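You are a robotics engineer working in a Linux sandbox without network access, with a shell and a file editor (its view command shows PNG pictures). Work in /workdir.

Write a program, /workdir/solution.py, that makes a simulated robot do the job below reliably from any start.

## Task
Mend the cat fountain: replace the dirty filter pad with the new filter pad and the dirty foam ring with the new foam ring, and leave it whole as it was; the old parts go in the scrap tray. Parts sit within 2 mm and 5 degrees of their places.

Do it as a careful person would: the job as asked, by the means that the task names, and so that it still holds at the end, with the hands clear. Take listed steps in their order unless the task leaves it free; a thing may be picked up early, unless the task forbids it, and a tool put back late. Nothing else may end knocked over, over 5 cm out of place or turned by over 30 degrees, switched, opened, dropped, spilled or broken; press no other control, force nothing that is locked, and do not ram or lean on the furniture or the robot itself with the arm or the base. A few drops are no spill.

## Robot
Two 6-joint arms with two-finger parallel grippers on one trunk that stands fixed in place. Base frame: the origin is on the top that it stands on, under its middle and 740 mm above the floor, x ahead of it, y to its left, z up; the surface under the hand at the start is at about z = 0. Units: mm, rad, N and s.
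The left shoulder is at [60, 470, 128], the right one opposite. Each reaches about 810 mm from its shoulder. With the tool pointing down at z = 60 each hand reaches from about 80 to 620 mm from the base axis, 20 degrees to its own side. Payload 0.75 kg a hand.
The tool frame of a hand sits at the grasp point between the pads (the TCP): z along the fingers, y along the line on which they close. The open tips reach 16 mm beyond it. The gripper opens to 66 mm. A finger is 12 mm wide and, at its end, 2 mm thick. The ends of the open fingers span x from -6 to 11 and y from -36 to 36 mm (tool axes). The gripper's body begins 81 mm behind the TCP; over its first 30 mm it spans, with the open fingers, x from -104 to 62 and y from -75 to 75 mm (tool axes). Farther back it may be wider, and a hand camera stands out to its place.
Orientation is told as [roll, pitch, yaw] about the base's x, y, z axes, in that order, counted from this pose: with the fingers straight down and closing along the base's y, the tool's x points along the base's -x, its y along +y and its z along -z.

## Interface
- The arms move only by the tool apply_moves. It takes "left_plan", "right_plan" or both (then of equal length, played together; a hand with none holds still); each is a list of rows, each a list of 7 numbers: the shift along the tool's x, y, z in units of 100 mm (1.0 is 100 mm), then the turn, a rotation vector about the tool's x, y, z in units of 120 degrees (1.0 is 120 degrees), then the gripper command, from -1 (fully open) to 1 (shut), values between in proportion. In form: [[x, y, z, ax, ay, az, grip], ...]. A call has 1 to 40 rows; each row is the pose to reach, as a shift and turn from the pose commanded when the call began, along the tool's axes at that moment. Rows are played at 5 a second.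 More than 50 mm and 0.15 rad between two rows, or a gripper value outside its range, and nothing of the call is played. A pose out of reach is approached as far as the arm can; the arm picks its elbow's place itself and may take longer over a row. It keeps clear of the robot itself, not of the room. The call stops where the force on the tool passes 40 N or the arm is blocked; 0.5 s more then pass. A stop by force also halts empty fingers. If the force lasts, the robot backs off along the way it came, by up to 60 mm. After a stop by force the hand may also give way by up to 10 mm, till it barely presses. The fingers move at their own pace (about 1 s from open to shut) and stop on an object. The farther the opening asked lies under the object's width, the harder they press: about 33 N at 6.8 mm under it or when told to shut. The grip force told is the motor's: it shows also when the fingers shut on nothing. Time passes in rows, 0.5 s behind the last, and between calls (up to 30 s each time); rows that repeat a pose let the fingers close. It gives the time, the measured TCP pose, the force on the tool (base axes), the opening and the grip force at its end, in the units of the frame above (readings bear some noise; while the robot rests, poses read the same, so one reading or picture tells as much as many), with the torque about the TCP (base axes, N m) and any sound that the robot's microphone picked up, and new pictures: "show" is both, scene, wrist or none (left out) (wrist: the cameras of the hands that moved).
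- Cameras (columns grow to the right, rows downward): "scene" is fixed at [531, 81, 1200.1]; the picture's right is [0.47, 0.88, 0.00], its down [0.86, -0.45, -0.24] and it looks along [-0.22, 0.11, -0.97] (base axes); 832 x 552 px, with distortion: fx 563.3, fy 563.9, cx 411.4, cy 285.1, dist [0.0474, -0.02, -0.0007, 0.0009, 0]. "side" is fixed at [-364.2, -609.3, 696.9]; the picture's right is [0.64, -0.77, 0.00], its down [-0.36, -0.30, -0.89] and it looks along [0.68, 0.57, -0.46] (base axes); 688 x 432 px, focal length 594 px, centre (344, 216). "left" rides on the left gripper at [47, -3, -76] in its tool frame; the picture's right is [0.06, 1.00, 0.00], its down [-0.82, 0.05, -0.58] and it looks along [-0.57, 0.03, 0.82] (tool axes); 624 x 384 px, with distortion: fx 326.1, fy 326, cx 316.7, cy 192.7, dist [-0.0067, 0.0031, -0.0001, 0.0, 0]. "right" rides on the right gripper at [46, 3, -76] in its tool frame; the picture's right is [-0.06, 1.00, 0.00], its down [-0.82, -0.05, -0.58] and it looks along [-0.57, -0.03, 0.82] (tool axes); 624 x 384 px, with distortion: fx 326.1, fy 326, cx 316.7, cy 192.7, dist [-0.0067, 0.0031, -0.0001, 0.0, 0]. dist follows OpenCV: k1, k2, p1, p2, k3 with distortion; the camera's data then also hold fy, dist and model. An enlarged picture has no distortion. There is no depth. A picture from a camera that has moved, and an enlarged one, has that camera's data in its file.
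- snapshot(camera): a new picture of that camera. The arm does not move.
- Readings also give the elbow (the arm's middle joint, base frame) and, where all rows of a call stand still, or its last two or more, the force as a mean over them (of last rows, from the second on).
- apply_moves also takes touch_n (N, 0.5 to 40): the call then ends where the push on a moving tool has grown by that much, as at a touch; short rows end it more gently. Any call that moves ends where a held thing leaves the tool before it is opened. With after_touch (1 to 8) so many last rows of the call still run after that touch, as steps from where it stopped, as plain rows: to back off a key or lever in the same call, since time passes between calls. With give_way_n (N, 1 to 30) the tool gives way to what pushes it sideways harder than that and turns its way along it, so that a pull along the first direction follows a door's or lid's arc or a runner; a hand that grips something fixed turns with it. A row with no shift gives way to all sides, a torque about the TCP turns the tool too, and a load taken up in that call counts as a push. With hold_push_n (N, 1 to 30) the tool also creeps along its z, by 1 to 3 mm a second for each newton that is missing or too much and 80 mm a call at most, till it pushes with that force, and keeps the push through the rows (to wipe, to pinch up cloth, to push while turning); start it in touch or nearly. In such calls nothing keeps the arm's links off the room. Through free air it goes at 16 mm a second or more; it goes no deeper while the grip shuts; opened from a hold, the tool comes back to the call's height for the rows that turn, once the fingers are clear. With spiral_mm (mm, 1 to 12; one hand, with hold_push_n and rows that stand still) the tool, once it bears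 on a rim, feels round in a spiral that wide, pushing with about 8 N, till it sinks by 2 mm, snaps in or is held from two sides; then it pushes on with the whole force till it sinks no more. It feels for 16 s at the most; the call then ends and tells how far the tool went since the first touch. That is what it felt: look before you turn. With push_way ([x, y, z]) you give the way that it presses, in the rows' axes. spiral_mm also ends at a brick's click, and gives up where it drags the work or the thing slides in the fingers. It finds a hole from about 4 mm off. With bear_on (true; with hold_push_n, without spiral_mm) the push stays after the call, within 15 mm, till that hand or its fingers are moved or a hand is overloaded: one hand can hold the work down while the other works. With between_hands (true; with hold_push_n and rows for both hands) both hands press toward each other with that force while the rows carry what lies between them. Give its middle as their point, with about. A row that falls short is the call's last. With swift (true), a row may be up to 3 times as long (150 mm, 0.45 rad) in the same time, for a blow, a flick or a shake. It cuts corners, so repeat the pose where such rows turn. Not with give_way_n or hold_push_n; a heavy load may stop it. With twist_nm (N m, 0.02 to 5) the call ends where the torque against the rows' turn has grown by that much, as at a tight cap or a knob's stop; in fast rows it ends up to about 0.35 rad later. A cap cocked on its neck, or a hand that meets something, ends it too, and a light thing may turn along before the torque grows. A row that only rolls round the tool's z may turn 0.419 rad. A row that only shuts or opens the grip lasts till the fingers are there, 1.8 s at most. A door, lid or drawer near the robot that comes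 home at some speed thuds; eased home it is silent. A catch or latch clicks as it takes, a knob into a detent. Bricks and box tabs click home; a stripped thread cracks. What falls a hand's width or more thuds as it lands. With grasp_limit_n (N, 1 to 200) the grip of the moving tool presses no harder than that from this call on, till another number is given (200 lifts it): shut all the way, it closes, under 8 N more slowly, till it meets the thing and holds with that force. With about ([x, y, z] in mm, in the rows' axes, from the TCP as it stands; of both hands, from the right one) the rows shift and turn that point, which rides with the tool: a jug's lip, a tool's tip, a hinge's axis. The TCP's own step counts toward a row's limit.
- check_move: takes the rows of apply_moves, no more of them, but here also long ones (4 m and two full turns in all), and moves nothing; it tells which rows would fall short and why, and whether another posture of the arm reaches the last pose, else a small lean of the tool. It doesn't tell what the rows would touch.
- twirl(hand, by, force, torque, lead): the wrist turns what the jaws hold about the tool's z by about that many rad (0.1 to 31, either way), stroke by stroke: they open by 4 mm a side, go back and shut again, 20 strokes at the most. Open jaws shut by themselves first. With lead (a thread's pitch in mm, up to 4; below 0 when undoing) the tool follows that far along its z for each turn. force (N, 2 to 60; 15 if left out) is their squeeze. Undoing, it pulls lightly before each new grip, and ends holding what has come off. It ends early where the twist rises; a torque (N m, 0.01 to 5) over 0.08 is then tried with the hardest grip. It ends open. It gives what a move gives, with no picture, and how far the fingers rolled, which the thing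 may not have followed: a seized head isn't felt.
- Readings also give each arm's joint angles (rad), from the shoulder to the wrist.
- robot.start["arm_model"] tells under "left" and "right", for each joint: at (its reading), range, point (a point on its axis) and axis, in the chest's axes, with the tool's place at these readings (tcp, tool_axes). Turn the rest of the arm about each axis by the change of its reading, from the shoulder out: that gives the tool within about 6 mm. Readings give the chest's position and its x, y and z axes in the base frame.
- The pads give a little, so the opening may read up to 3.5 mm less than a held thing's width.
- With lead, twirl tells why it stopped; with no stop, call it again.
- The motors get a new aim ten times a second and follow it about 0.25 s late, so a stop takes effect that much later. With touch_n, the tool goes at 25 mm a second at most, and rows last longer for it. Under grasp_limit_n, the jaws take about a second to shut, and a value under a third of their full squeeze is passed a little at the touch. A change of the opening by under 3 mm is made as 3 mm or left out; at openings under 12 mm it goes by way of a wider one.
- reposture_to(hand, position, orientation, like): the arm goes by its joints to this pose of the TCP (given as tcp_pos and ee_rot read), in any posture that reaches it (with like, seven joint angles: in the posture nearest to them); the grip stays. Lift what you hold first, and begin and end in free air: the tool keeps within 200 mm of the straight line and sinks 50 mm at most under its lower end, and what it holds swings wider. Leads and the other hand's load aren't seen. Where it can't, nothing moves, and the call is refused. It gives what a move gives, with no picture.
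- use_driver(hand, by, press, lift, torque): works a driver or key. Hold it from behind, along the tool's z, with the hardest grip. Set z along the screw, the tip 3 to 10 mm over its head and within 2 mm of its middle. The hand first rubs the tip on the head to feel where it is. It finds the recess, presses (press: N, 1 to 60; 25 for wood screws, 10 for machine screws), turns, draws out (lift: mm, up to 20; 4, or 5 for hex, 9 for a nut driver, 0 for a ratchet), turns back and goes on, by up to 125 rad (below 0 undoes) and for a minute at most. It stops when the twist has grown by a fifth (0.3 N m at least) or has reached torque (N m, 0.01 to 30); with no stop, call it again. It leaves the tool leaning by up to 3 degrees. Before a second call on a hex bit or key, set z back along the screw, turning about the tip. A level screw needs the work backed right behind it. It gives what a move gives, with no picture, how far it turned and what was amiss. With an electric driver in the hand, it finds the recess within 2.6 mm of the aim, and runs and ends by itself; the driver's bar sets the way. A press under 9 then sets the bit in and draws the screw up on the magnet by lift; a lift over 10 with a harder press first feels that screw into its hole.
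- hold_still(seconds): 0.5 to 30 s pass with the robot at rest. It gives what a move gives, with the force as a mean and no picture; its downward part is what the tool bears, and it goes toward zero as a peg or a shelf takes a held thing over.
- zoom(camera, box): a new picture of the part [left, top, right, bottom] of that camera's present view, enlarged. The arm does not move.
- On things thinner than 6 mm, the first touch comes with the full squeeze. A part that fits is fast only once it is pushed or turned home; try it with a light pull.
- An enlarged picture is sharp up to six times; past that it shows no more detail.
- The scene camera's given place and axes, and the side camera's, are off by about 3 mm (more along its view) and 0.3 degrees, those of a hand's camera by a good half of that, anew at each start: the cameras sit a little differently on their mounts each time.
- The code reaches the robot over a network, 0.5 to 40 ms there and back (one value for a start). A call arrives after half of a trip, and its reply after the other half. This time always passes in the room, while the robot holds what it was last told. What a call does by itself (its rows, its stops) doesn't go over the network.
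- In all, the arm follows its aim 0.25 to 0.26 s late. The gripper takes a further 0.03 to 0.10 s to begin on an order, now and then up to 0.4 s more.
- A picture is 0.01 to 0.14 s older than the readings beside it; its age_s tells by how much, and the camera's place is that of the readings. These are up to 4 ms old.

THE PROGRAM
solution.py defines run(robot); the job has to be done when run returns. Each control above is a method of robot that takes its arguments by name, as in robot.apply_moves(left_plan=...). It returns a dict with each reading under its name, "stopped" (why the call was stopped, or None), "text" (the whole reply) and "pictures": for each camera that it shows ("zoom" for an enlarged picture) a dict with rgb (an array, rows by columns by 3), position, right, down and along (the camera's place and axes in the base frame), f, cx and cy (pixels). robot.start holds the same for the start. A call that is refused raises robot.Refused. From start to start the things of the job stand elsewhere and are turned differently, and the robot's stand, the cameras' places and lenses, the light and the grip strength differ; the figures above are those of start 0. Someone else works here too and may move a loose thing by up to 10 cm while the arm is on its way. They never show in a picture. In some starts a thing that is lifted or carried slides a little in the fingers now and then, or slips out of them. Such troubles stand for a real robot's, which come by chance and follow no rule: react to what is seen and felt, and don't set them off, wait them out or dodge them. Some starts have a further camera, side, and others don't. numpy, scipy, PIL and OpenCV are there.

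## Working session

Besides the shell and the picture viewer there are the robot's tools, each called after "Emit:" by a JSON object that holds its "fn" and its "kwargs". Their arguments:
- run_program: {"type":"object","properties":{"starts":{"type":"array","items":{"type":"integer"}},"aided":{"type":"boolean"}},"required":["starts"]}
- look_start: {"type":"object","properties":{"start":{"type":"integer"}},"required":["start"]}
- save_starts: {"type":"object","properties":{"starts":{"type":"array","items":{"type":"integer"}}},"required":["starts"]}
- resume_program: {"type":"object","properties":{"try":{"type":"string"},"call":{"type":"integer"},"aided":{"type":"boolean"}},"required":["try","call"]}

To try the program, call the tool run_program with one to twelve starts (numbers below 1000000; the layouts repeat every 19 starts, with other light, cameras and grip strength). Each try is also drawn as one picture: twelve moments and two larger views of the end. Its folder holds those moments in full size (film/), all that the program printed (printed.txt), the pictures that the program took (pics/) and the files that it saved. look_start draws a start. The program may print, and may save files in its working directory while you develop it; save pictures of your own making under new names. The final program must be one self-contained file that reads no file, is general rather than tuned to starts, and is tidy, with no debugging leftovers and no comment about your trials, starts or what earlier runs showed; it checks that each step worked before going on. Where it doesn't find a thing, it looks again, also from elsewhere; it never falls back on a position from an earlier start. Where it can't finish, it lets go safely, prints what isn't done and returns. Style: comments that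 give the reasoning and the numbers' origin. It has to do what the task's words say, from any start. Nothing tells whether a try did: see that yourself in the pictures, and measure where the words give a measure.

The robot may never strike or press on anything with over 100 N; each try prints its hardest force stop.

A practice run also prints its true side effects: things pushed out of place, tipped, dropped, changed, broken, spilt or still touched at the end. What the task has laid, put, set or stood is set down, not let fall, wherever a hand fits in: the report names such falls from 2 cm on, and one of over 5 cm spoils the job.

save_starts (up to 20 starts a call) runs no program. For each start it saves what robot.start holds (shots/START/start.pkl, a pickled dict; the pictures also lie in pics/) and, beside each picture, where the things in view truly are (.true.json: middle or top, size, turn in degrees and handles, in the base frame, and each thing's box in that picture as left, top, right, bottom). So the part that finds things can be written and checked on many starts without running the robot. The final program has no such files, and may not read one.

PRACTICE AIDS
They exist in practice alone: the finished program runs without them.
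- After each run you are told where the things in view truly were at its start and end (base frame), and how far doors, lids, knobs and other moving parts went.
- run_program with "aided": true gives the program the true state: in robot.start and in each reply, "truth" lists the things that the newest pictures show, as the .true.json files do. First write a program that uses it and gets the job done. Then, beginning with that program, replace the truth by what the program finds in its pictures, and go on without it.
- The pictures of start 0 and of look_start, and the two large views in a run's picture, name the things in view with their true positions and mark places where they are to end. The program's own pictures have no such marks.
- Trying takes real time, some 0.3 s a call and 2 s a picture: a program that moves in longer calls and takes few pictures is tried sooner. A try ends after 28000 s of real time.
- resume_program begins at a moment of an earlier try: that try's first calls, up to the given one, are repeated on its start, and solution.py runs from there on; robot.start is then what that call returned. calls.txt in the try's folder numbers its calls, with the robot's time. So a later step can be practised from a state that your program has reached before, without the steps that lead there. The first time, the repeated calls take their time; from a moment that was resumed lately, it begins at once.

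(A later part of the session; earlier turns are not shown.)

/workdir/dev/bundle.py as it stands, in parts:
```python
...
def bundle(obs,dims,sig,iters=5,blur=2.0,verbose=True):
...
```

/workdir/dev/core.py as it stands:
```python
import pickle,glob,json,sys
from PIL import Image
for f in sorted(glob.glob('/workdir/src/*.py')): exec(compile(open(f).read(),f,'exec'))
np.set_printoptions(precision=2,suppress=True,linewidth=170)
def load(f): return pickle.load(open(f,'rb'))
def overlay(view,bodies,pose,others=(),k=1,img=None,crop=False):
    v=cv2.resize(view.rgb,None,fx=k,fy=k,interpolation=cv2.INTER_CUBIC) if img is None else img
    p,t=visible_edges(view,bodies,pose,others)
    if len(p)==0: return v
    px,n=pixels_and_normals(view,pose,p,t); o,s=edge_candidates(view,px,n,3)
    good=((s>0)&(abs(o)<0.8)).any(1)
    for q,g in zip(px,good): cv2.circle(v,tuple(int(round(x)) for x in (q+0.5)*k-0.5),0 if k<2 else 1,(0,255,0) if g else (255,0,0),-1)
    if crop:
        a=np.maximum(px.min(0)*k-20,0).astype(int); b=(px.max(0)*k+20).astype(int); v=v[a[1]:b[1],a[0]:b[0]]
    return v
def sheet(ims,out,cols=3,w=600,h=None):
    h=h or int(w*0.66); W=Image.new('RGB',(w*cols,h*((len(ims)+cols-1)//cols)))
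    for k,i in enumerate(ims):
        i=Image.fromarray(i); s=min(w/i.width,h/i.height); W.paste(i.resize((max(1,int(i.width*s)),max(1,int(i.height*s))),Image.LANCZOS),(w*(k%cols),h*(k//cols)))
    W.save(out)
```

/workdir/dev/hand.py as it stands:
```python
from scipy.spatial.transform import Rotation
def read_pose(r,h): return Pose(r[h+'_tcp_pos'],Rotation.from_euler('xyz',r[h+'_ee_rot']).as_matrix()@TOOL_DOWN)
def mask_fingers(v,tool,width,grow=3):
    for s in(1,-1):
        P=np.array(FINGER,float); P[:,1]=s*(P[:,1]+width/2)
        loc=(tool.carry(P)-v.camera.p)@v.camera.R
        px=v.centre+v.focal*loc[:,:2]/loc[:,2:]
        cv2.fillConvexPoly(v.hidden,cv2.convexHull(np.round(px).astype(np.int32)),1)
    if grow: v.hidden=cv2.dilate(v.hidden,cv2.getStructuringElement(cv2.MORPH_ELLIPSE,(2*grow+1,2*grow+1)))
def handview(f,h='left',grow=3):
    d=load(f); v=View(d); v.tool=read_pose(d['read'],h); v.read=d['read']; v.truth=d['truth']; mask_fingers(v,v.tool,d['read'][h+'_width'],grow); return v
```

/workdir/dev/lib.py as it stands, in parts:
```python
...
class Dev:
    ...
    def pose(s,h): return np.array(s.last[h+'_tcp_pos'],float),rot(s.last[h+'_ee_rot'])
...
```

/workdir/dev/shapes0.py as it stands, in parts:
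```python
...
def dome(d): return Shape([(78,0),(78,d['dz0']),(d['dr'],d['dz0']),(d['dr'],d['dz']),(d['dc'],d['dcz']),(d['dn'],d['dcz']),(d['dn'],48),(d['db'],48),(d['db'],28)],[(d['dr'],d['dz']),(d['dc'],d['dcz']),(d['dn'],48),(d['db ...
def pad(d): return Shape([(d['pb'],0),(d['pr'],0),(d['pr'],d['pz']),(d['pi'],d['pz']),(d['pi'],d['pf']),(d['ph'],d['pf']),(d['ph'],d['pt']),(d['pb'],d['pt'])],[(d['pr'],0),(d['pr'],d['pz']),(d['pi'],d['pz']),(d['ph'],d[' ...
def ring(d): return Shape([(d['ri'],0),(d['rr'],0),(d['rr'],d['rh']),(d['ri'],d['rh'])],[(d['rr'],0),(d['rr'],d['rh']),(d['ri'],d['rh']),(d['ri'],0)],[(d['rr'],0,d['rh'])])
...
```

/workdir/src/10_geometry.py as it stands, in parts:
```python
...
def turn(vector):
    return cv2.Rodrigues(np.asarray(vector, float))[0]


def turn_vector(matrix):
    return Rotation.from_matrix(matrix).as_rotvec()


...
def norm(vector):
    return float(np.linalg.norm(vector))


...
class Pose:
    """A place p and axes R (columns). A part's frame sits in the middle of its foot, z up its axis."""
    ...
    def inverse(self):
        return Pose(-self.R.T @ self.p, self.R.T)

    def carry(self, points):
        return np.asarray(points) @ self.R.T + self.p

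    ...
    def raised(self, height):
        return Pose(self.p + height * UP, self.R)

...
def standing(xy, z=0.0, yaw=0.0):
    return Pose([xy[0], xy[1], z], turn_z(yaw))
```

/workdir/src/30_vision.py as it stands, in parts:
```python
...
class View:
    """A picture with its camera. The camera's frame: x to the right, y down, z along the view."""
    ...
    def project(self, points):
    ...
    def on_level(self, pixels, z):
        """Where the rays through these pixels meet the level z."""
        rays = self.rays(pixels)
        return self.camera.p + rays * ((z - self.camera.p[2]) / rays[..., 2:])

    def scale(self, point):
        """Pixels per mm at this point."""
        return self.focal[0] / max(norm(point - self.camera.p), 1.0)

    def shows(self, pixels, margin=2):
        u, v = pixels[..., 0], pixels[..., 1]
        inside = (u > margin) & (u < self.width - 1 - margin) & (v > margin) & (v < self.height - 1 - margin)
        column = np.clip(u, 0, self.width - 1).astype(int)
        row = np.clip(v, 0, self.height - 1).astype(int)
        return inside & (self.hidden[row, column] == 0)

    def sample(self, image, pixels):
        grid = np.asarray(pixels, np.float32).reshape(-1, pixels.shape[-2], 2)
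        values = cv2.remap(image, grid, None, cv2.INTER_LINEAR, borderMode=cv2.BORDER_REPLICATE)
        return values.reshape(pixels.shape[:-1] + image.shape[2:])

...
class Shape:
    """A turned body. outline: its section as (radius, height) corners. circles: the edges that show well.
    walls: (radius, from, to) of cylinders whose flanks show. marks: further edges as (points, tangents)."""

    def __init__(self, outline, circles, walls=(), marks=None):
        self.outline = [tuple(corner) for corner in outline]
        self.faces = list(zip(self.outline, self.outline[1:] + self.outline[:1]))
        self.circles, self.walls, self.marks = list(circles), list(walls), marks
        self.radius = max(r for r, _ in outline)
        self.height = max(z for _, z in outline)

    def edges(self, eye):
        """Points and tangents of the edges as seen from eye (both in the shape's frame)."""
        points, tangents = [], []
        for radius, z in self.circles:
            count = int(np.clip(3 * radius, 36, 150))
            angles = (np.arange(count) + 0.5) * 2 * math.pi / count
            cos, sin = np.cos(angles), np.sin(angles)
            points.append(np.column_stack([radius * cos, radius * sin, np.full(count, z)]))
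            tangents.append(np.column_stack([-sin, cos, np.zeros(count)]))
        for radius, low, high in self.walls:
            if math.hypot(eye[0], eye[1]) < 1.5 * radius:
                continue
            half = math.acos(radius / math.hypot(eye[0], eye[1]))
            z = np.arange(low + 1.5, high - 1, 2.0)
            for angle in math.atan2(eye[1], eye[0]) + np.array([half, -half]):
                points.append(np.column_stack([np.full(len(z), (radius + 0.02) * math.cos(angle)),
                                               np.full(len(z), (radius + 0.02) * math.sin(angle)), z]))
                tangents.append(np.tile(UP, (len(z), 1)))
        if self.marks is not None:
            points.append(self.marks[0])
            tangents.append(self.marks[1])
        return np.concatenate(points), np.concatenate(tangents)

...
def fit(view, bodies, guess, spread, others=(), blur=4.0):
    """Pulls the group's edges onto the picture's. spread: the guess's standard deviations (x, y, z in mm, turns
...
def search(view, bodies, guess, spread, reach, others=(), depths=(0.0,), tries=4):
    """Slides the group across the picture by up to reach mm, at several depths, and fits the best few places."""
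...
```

View /tmp/m.png

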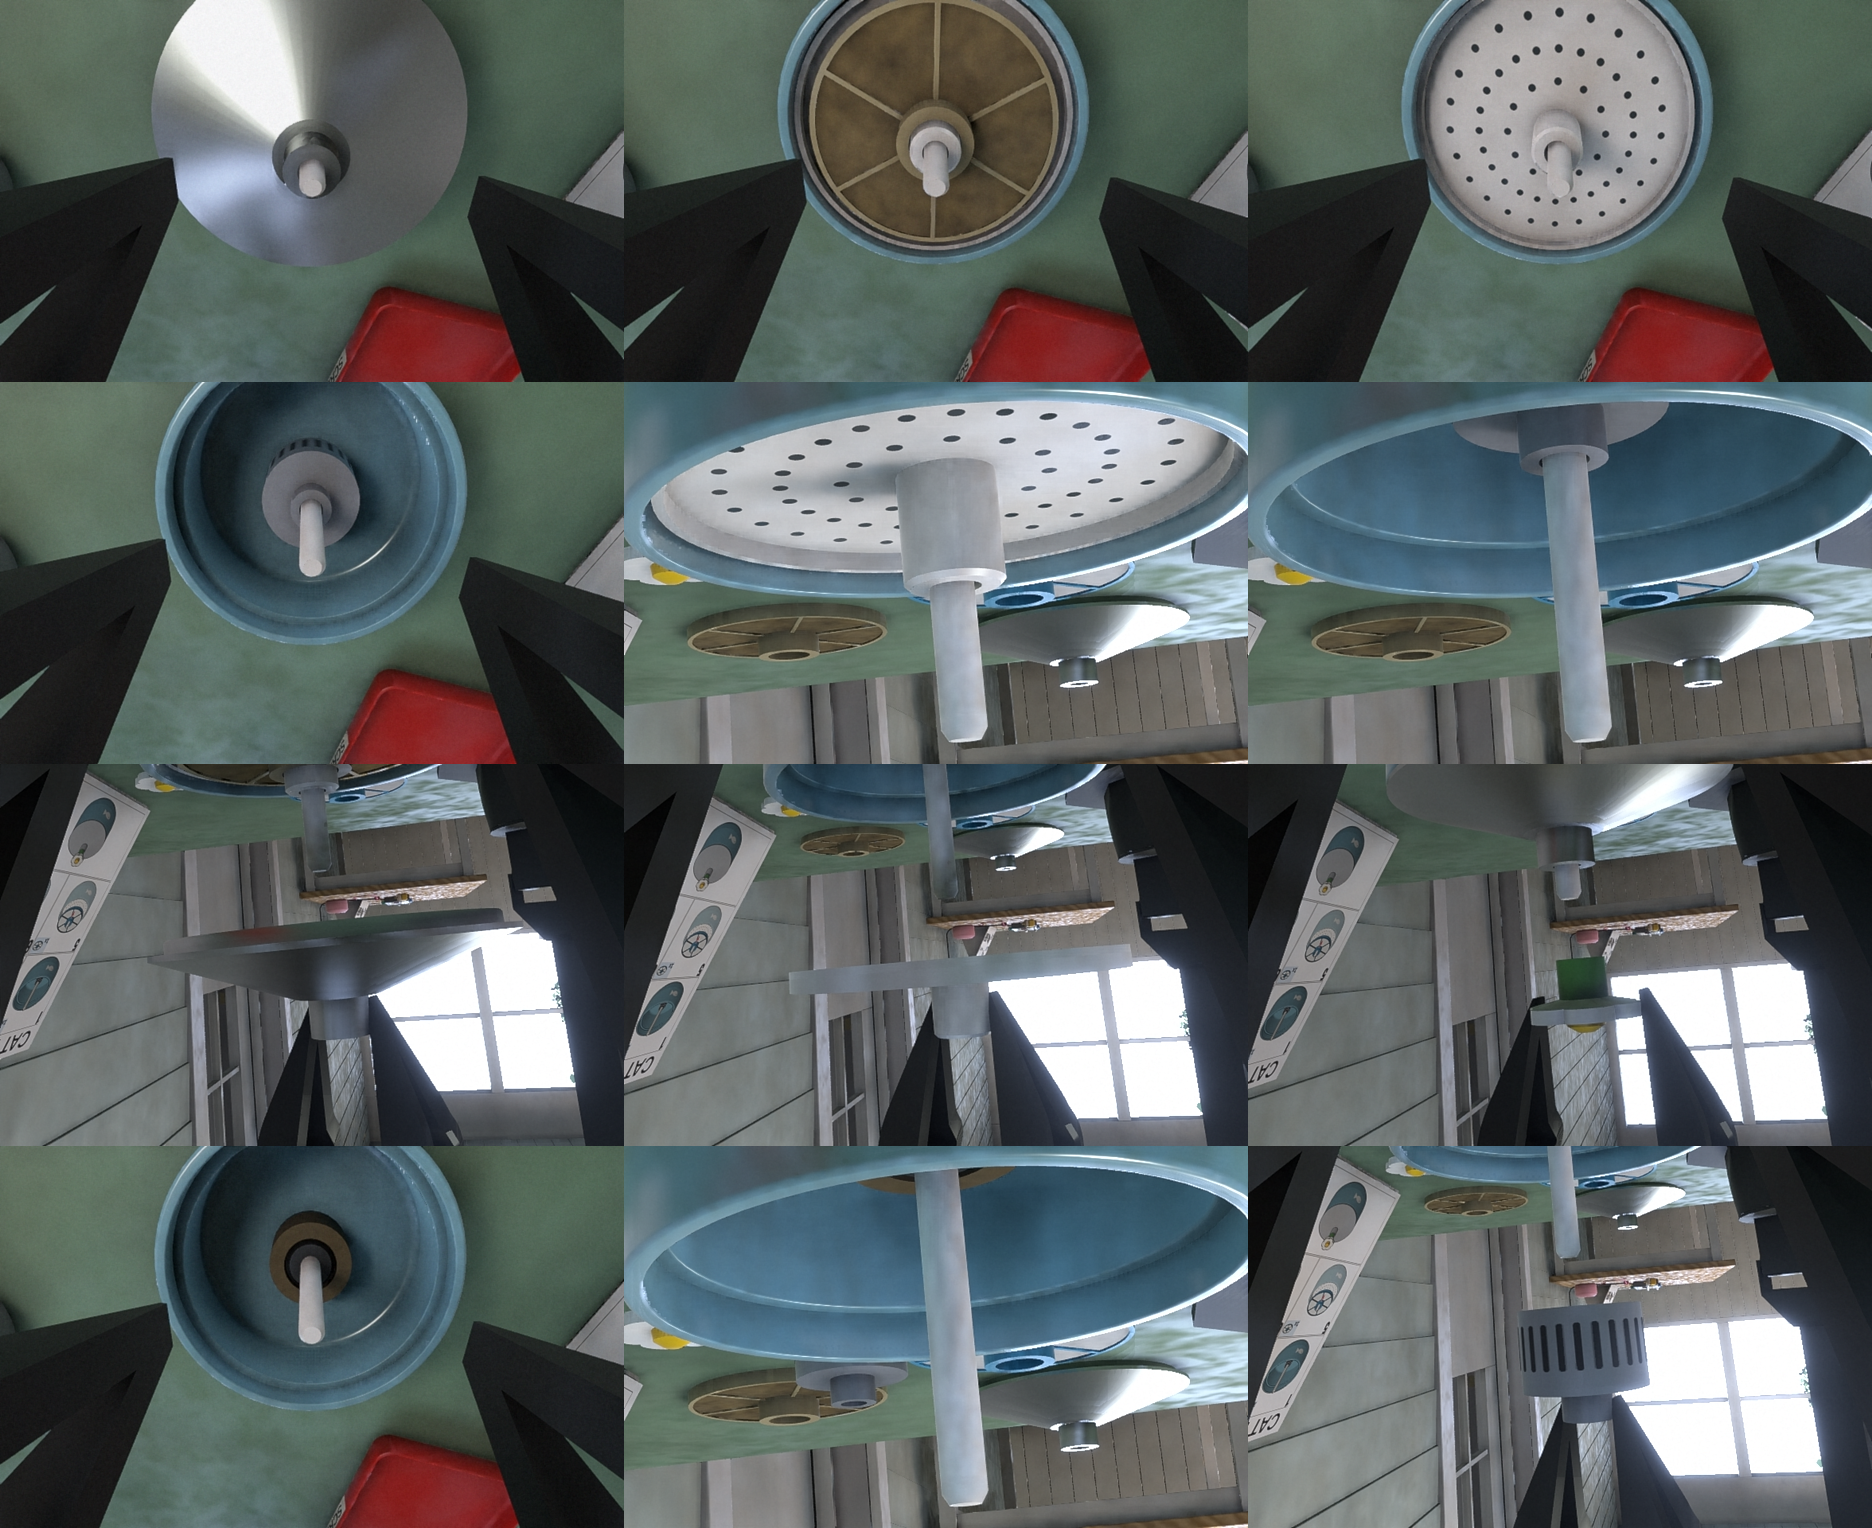

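```bash
cd /workdir && python3 - <<'E'
s=open('src/30_vision.py').read()
s=s.replace('''    """A turned body. outline: its section as (radius, height) corners. circles: the edges that show well.
    walls: (radius, from, to) of cylinders whose flanks show. marks: further edges as (points, tangents)."""

    def __init__(self, outline, circles, walls=(), marks=None):''','''    """A turned body. outline: its section as (radius, height) corners. circles: the edges that show well, as
    (radius, height), or as (radius, height, rounding) for the outer (+) or inner (-) contour of a rounded lip.
    walls: (radius, from, to) of cylinders whose flanks show. marks: further edges as (points, tangents)."""

    def __init__(self, outline, circles, walls=(), marks=None):''')
s=s.replace('''        for radius, z in self.circles:
            count = int(np.clip(3 * radius, 36, 150))
            angles = (np.arange(count) + 0.5) * 2 * math.pi / count
            cos, sin = np.cos(angles), np.sin(angles)
            points.append(np.column_stack([radius * cos, radius * sin, np.full(count, z)]))
            tangents.append(np.column_stack([-sin, cos, np.zeros(count)]))
''','''        for radius, z, *rounding in self.circles:
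            count = int(np.clip(3 * radius, 24, 150))
            angles = (np.arange(count) + 0.5) * 2 * math.pi / count
            cos, sin = np.cos(angles), np.sin(angles)
            points.append(np.column_stack([radius * cos, radius * sin, np.full(count, z)]))
            tangents.append(np.column_stack([-sin, cos, np.zeros(count)]))
            if rounding:
                across = np.cross(tangents[-1], eye - points[-1])
                points[-1] += rounding[0] * across / np.linalg.norm(across, axis=1, keepdims=True)
''')
open('src/30_vision.py','w').write(s)
E
cat >> dev/shapes0.py <<'E'
def bowl(d): return Shape([(0,0),(84.5,0),(84.5,77.5),(82.3,79.5),(80,77.5),(79.5,64),(d['bl'],64),(d['bl']-4,6),(14.5,6),(14.5,d['bp']),(6,d['bp']),(6,134),(d['bt'],138),(0,138)],
   [(85-d['bo'],80-d['bo'],d['bo']),(d['bi'],80-d['bo'],-d['bo']),(d['bl'],d['blz']),(d['bt'],138),(d['bpr'],d['bp']),(6,d['bp'])],[(d['btr'],d['bp'],134)])
def holder(d): return Shape([(d['hb'],0),(d['hr'],0),(d['hr'],d['hz']),(d['hi'],d['hz']),(d['hi'],3),(d['hh'],3),(d['hh'],d['hc']),(d['ht'],34),(d['hb'],34)],[(d['hr'],0),(d['hr'],d['hz']),(d['hi'],d['hz']),(d['hh'],d['hc']),(d['hb'],34)],[(d['hh'],3,d['hc'])])
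def cage(d): return Shape([(27,0),(d['cr'],0),(d['cr'],d['cz']),(d['cn'],d['cz']),(d['cn'],d['ch']),(d['cb'],d['ch']),(d['cb'],35),(27,35)],[(d['cr'],0),(d['cr'],d['cz']),(d['cn'],d['cz']),(d['cn'],d['ch']),(d['cb'],d['ch'])],[(d['cr'],0,d['cz']),(d['cn'],d['cz'],d['ch'])])
D.update(fR=14,fr=13,fz=27,fb=9,fh=29.7,dc=20,dcz=30.5,dn=14,ph=20.9,pt=20.5,pb=14.25,pz=7.5,pi=65.4,pf=7,pw=1.7,ps=7.5)
D.update(bl=74,blz=64,bp=42,bt=4.2,bo=2.5,bi=82,bpr=14.5,btr=6,hb=7,hr=77.5,hz=9,hi=74.5,hh=13.5,hc=32.5,ht=12,cr=29.5,cz=38,cn=12,ch=50.5,cb=7,cs=12,rs=17,hs=64,pds=67)
E
cat > /tmp/a.py <<'E'
exec(open('dev/core.py').read()); exec(open('dev/hand.py').read()); exec(open('dev/bundle.py').read()); exec(open('dev/shapes0.py').read())
I=Pose([0,0,0])
M={'v5':lambda d:[(bowl(d),I),(ring(d),I.raised(d['rs']))],'v4':lambda d:[(bowl(d),I),(cage(d),I.raised(d['cs']))],'v3':lambda d:[(bowl(d),I),(holder(d),I.raised(d['hs']))],
 'v2':lambda d:[(bowl(d),I),(holder(d),I.raised(d['hs'])),(pad(d),standing([0,0],d['pds'],math.radians(-74)))],'v1':lambda d:[(bowl(d),I),(dome(d),I.raised(74))]}
L=[]
for k in('v1','v2','v3','v4'): L+=[(f'runs/007_start1/{k}_{c}.pkl',k) for c in('l','lz','r','s')]
L+=[(f'runs/008_start1/v5_{c}.pkl','v5') for c in('l','lz','r','s')]+[('runs/008_start1/r100.pkl','v5'),('runs/008_start1/r70.pkl','v5'),('runs/008_start1/cage_g0.pkl','v4'),('runs/007_start1/holder_g0.pkl','v3'),('runs/007_start1/pad_g0.pkl','v2'),('runs/007_start1/dome_g0.pkl','v1')]
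obs=[]
for f,k in L:
    v=View(load(f)) if f[-6:-4]=='_s' else handview(f,'right' if f[-6:-4]=='_r' else 'left')
    best=None
    for a in([0] if f[-6:-4]!='_r' else [-.03,0,.03]):
      for b in([0] if f[-6:-4]!='_r' else [-.03,0,.03]):
        se=search(v,M[k](D),Pose([246,139,2],turn([a,b,0])),[10,10,10,.04,.04,.02],20,depths=(-6,0,6)); se=fit(v,M[k](D),se.pose,[10,10,10,.04,.04,.02],blur=6)
        if best is None or se.count>best.count: best=se
    se=best
    print(f[-10:],round(se.share,2),se.count,se.pose.p,np.degrees(turn_vector(se.pose.R)))
    obs.append(dict(view=v,make=M[k],pose=se.pose,spread=[10,10,10,.04,.04,.02]))
for f,m,z in(('007_start1/holder_up',holder,64),('008_start1/cage_up',cage,12),('007_start1/dome_up',dome,74)):
    v=handview(f'runs/{f}.pkl'); g=handview(f"runs/{f.replace('up','g0')}.pkl"); 
    mk=lambda d,m=m:[(m(d),I)]; top=m(D).height
    se=search(v,mk(D),Pose(v.tool.p-[0,0,top+3]),[10,10,10,.1,.1,.02],10,depths=(-6,0,6)); se=fit(v,mk(D),se.pose,[10,10,10,.1,.1,.02],blur=6); print(f,se.share,(v.tool.inverse()*se.pose).p)
    obs.append(dict(view=v,make=mk,pose=se.pose,spread=[10,10,10,.1,.1,.02]))
D=bundle(obs,D,dict(bl=1,blz=2,bp=2,bt=.5,bo=1,bi=1,bpr=1,btr=.5,hb=.5,hr=1,hz=1,hi=1,hh=.5,hc=1,cr=1,cz=1,cn=.5,ch=1,cb=.5,cs=1,rs=1,pds=1,db=.5),iters=6,blur=3)
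ims=[overlay(o['view'],o['make'](D),o['pose'],k=2,crop=True) for o in [obs[i] for i in(5,9,10,13,14,17,18,20,22,23,26,27)]]
sheet(ims,'/tmp/m.png',3,640,440)
E
python3 /tmp/a.py
```

```text
1/v1_l.pkl 0.88 242 [244.15 138.57   2.13] [-0.38  0.87  0.  ]
/v1_lz.pkl 0.89 246 [244.18 138.49   1.92] [-0.44  0.85  0.  ]
1/v1_r.pkl 0.7 161 [247.79 143.94   5.72] [ 0.46 -3.01  0.03]
1/v1_s.pkl 0.75 277 [246.2  144.97   2.22] [ 0.22 -0.07 -0.  ]
1/v2_l.pkl 0.81 907 [244.51 137.84   2.13] [-0.92  0.68  1.54]
/v2_lz.pkl 0.67 762 [244.71 138.02   2.09] [-0.87  0.58  1.54]
1/v2_r.pkl 0.58 518 [247.44 144.63   5.67] [ 0.44 -2.85 -0.13]
1/v2_s.pkl 0.62 691 [246.05 144.78   2.29] [-0.12  0.29 -0.29]
1/v3_l.pkl 0.69 430 [243.59 137.47   1.02] [-0.86  1.04 -0.  ]
/v3_lz.pkl 0.6 380 [243.39 137.6    1.01] [-0.77  1.21 -0.  ]
1/v3_r.pkl 0.59 253 [246.27 139.69   6.19] [ 0.85 -2.69 -0.01]
1/v3_s.pkl 0.56 337 [247.87 147.5   -0.32] [-0.02  0.52  0.  ]
1/v4_l.pkl 0.78 532 [244.65 138.84   2.  ] [-0.41  0.59  0.  ]
/v4_lz.pkl 0.74 511 [244.58 139.19   1.86] [-0.32  0.67  0.  ]
1/v4_r.pkl 0.64 270 [247.37 143.75   5.87] [ 0.35 -2.85  0.02]
1/v4_s.pkl 0.57 355 [250.53 149.26  -1.59] [0.06 0.03 0.  ]
1/v5_l.pkl 0.77 533 [244.38 138.69   2.01] [-0.33  0.7   0.  ]
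/v5_lz.pkl 0.72 505 [244.29 138.8    1.8 ] [-0.34  0.73 -0.  ]
1/v5_r.pkl 0.71 263 [247.21 143.3    5.93] [ 0.23 -2.84 -0.03]
1/v5_s.pkl 0.59 376 [243.17 141.84   4.55] [-0.31  0.42  0.  ]
1/r100.pkl 0.7 332 [246.31 140.36   1.76] [-0.41  0.6   0.  ]
t1/r70.pkl 0.76 272 [247.16 140.25   1.41] [-0.58  0.43  0.  ]
age_g0.pkl 0.7 212 [247.29 140.57   1.3 ] [-0.8   0.23  0.  ]
der_g0.pkl 0.56 186 [244.89 139.99   1.47] [-0.45  1.26  0.  ]
pad_g0.pkl 0.68 393 [246.48 140.21   1.55] [-0.37  0.64  1.4 ]
ome_g0.pkl 0.85 175 [245.69 139.78   2.05] [-0.43  0.74 -0.  ]
007_start1/holder_up 0.6642857142857143 [-3.85  2.03 32.47]
008_start1/cage_up 0.7821229050279329 [-0.6   1.15 56.24]
007_start1/dome_up 0.6818181818181818 [-2.68  1.67 47.25]
0 share 0.695 min 0.54
1 share 0.729 min 0.47
2 share 0.737 min 0.45
3 share 0.742 min 0.45
4 share 0.743 min 0.45
5 share 0.746 min 0.45
{'bl': (73.9, 0.1), 'blz': (64.02, 0.11), 'bp': (41.7, 0.31), 'bt': (4.29, 0.05), 'bo': (1.28, 0.06), 'bi': (80.71, 0.1), 'bpr': (15.16, 0.14), 'btr': (6.04, 0.02), 'hb': (7.01, 0.08), 'hr': (77.4, 0.07), 'hz': (9.24, 0.09), 'hi': (74.22, 0.07), 'hh': (13.55, 0.06), 'hc': (32.3, 0.12), 'cr': (29.84, 0.06), 'cz': (37.19, 0.53), 'cn': (12.07, 0.07), 'ch': (50.66, 0.53), 'cb': (6.97, 0.1), 'cs': (11.59, 0.53), 'rs': (16.77, 0.12), 'pds': (67.72, 0.07), 'db': (6.98, 0.1)}
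```

View /tmp/m.png

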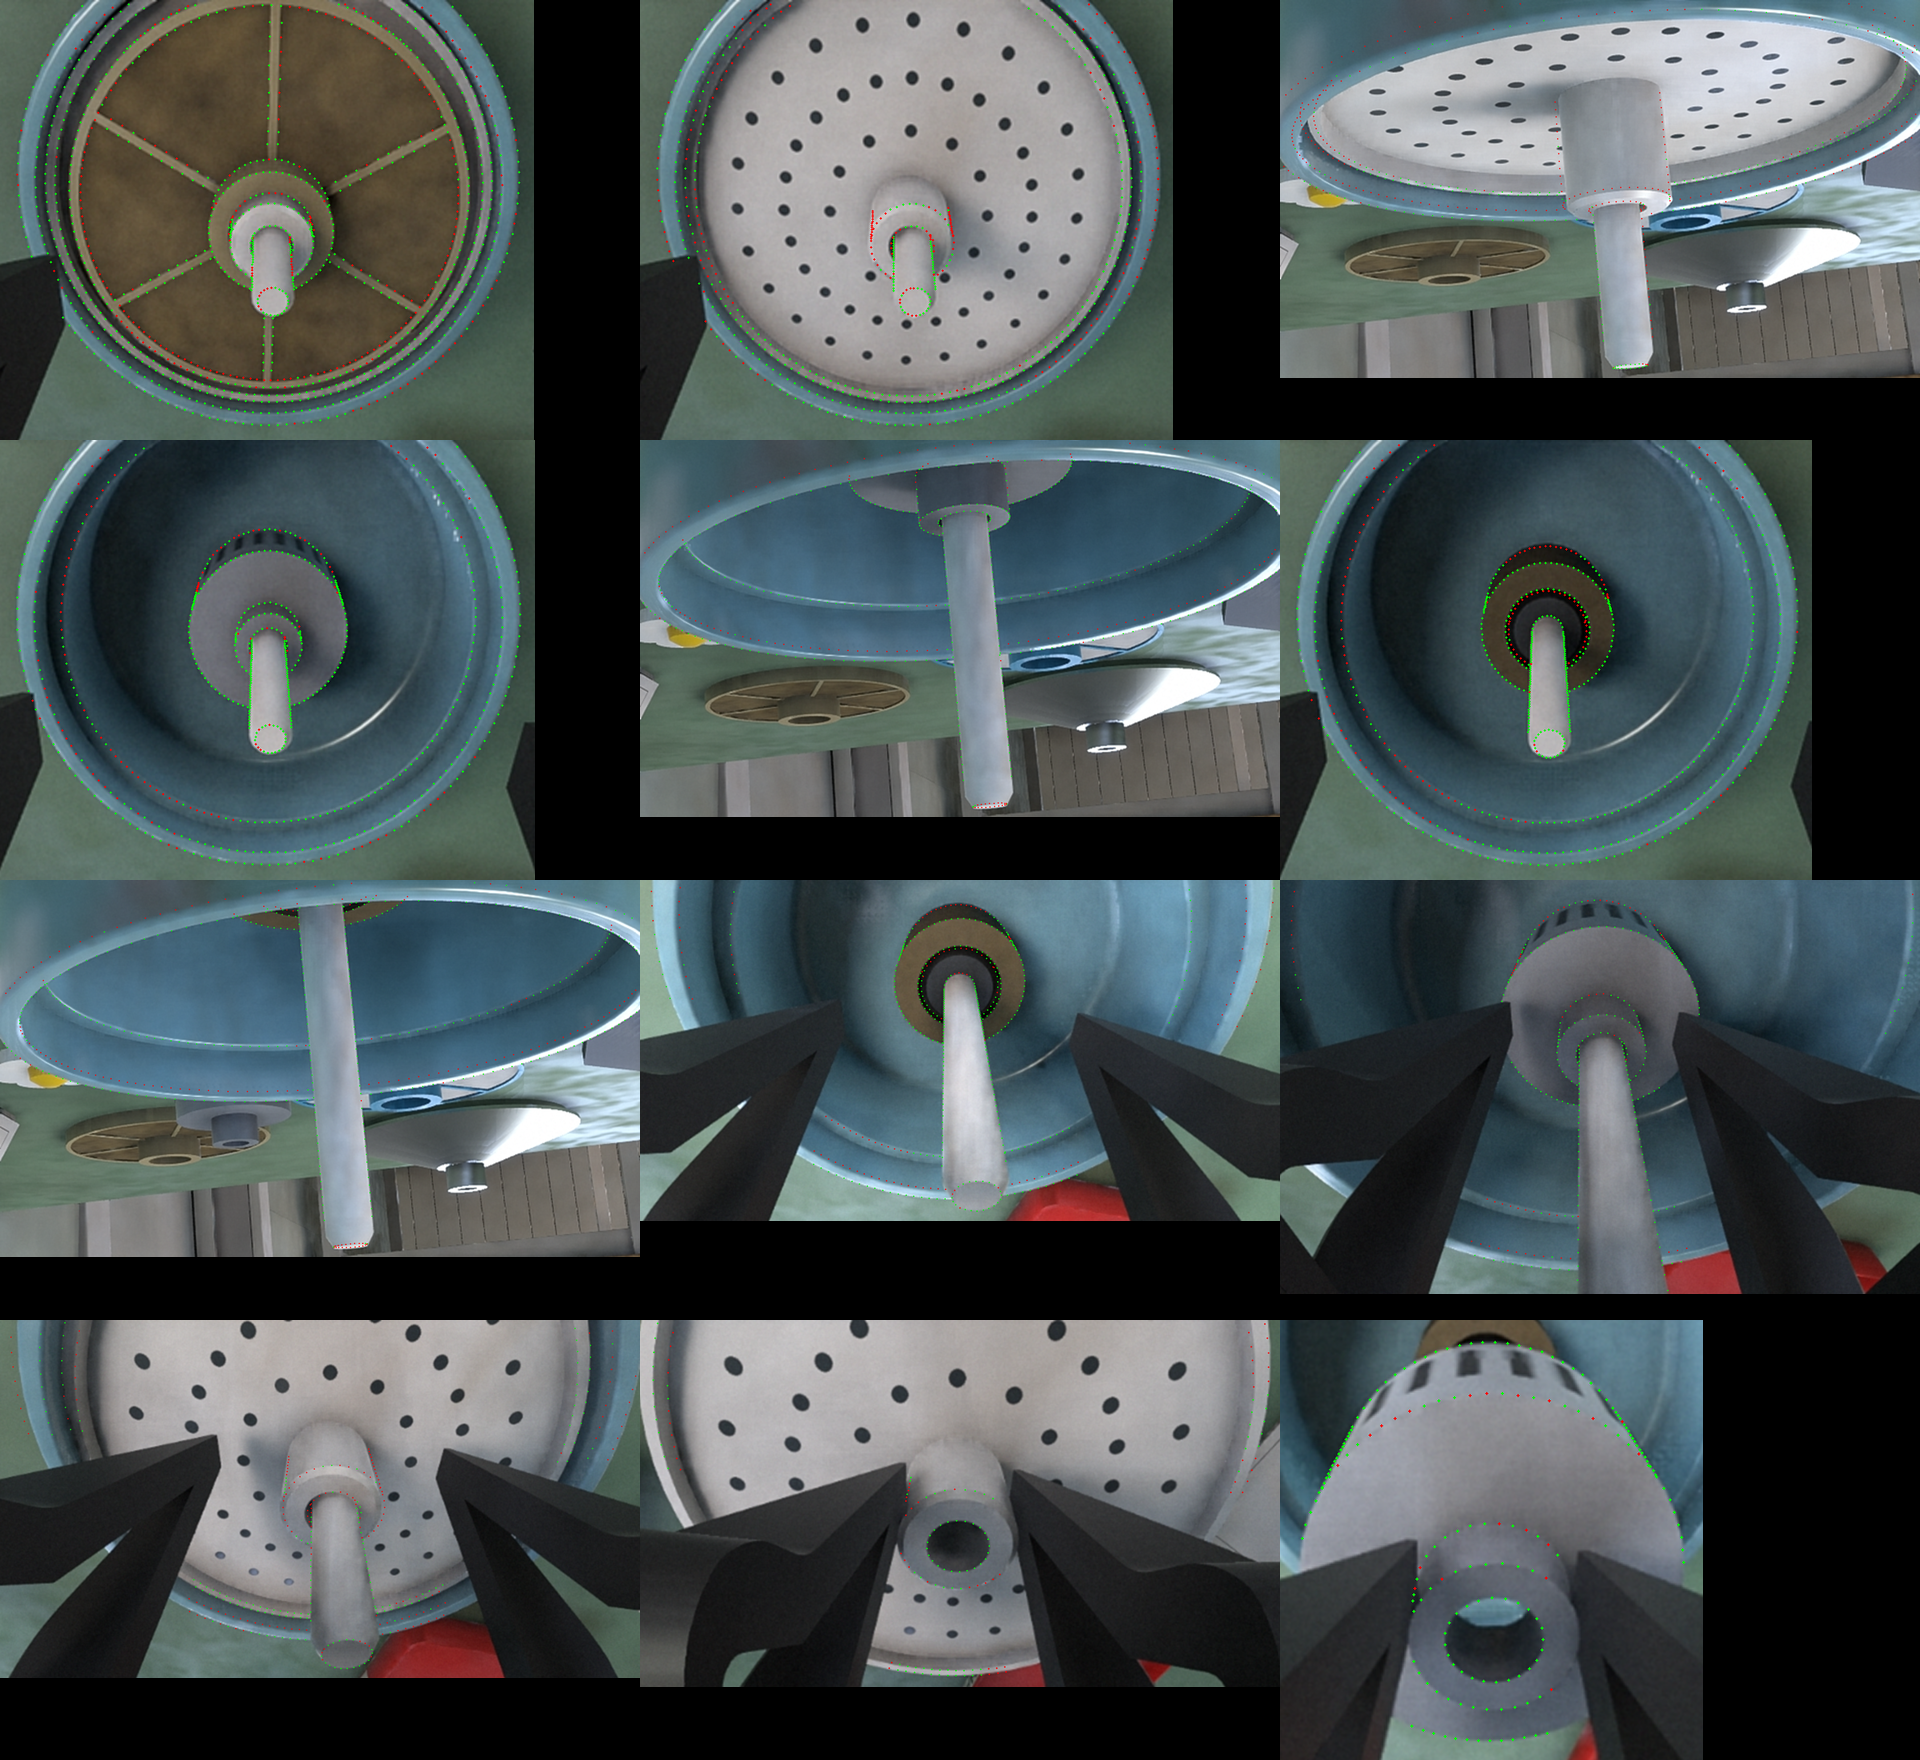

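```bash
cd /workdir && cat > /tmp/a.py <<'E'
exec(open('dev/core.py').read()); exec(open('dev/hand.py').read()); exec(open('dev/bundle.py').read()); exec(open('dev/shapes0.py').read())
I=Pose([0,0,0]); D.update(hr=77.4,hz=9.2,hi=74.3,hc=32.3,bo=1.3,bi=80.7)
v=handview('runs/007_start1/v3_lz.pkl'); se=fit(v,[(holder(D),I)],Pose([243.6,137.6,66],turn(np.radians([-.35,.7,0]))),[2,2,.3,.002,.002,.002],[(bowl(D),Pose([244.3,138.7,2]))],blur=3)
g=cv2.cvtColor(v.rgb,cv2.COLOR_RGB2GRAY); n,l,st,c=cv2.connectedComponentsWithStats((g<90).astype(np.uint8))
P=[]
for i in range(1,n):
    if 15<st[i,4]<300:
        p=se.pose.inverse().carry(v.on_level(c[i],se.pose.p[2]+3)); r=norm(p[:2])
        if 20<r<66: P.append((r,math.degrees(math.atan2(p[1],p[0]))%360,math.sqrt(st[i,4]/math.pi)/v.scale(se.pose.p)))
P=np.array(P)
for a,b in((20,36),(36,52),(52,66)):
    Q=P[(P[:,0]>a)&(P[:,0]<b)]; print(len(Q),Q[:,0].mean(),Q[:,2].mean(),((np.sort(Q[:,1])+74)%360).round(0))
ims=[]
xs=np.arange(-200,760,2.);ys=np.arange(-500,900,2.)
G=np.stack(np.meshgrid(xs[::-1],ys[::-1],indexing='ij'),-1); G=np.concatenate([G,0*G[...,:1]],-1)
for s in range(19):
    st=load(f'shots/{s}/start.pkl'); v=View(st['pictures']['scene']); px=v.project(G); im=v.sample(v.rgb,px); im[~v.shows(px)]=0; ims.append(im)
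    T={t['name'][:8]:t for f in glob.glob(f'shots/{s}/pics/*.true.json') for t in json.load(open(f))['things']}
    f=lambda n:(T[n].get('centre') or T[n]['top'])[:2] if n in T else None
    r=lambda n:round(norm(np.array(f(n))-[60,470])) if n in T else None
    print(s,'F',f('cat foun'),r('cat foun'),'ring',f('foam rin'),r('foam rin'),'pad',f('filter p'),r('filter p'),'tray',f('scrap tr'),'leaf',f('leaflet'),T['leaflet']['yaw'],v.camera.p.round(),st['arm_model']['left']['point'][1],st['chest position'])
sheet(ims,'/tmp/m.png',4,490,336)
E
python3 /tmp/a.py
```

```text
11 28.080597978094133 2.003074755918195 [ 91. 121. 151. 182. 212. 242. 272. 302. 332.  31.  61.]
24 44.42362578892411 1.9824001583651853 [ 76.  91. 107. 121. 137. 152. 167. 182. 197. 212. 227. 242. 257. 272. 287. 302. 317. 332. 347.   1.  16.  31.  46.  62.]
24 60.772287742863135 1.9944126124588213 [ 77.  92. 106. 122. 137. 152. 167. 182. 197. 212. 227. 242. 257. 272. 287. 302. 317. 332. 347.   2.  16.  32.  46.  62.]
0 F [204.0, 158.0] 344 ring [455.0, 346.0] 414 pad [358.0, 530.0] 304 tray [440.0, -120.0] leaf [604.0, 230.0] -90.0 [ 531.   81. 1200.] [60.0, 470.0, 0.0] [0.0, 0.1, 128.2]
1 F [246.0, 139.0] 380 ring [229.0, 302.0] 238 pad [264.0, 505.0] 207 tray [440.0, -120.0] leaf [576.0, 281.0] -96.0 [ -50.   91. 1185.] [60.0, 470.0, 0.0] [-0.1, -0.0, 128.0]
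2 F [187.0, 117.0] 375 ring [359.0, 326.0] 332 pad [286.0, 514.0] 230 tray [440.0, -120.0] leaf [589.0, 256.0] -92.0 [ -15.  175. 1193.] [60.0, 470.0, 0.0] [-0.0, 0.1, 127.8]
3 F [329.0, 155.0] 414 ring [228.0, 360.0] 201 pad [340.0, 510.0] 283 tray [440.0, -120.0] leaf [604.0, 230.0] -90.0 [ 404.  -96. 1213.] [60.0, 470.0, 0.0] [-0.1, 0.2, 128.1]
4 F [168.0, 213.0] 279 ring [321.0, 214.0] 366 pad [283.0, 446.0] 224 tray [390.0, -120.0] leaf [554.0, 230.0] -90.0 [ -33.   44. 1164.] [60.0, 470.0, 0.0] [-0.1, 0.1, 128.0]
5 F [249.0, 202.0] 328 ring [427.0, 264.0] 421 pad [362.0, 538.0] 310 tray [440.0, -120.0] leaf [597.0, 242.0] -92.0 [  12.  131. 1217.] [60.0, 470.0, 0.0] [-0.1, -0.1, 127.9]
6 F [228.0, 254.0] 274 ring [393.0, 370.0] 348 pad [403.0, 569.0] 357 tray [440.0, -120.0] leaf [604.0, 230.0] -90.0 [ 437.  -11. 1241.] [60.0, 470.0, 0.0] [0.0, -0.0, 128.2]
7 F [319.0, 123.0] 433 ring [400.0, 486.0] 340 pad [224.0, 337.0] 211 tray [440.0, -120.0] leaf [583.0, 256.0] -95.0 [ 346. -117. 1117.] [60.0, 470.0, 0.0] [-0.1, 0.0, 128.1]
8 F [197.0, 166.0] 333 ring [367.0, 202.0] 408 pad [362.0, 439.0] 304 tray [440.0, -120.0] leaf [581.0, 261.0] -89.0 [ 404.   26. 1190.] [60.0, 470.0, 0.0] [-0.1, 0.2, 128.2]
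9 F [363.0, 114.0] 467 ring [202.0, 250.0] 262 pad [241.0, 419.0] 188 tray [440.0, -120.0] leaf [586.0, 248.0] -87.0 [ 255.  269. 1125.] [60.0, 470.0, 0.0] [-0.1, 0.1, 128.0]Traceback (most recent call last):
  File "/tmp/a.py", line 21, in <module>
    print(s,'F',f('cat foun'),r('cat foun'),'ring',f('foam rin'),r('foam rin'),'pad',f('filter p'),r('filter p'),'tray',f('scrap tr'),'leaf',f('leaflet'),T['leaflet']['yaw'],v.camera.p.round(),st['arm_model']['left']['point'][1],st['chest position'])
                                                                                                                                                          ~^^^^^^^^^^^
KeyError: 'leaflet'
```

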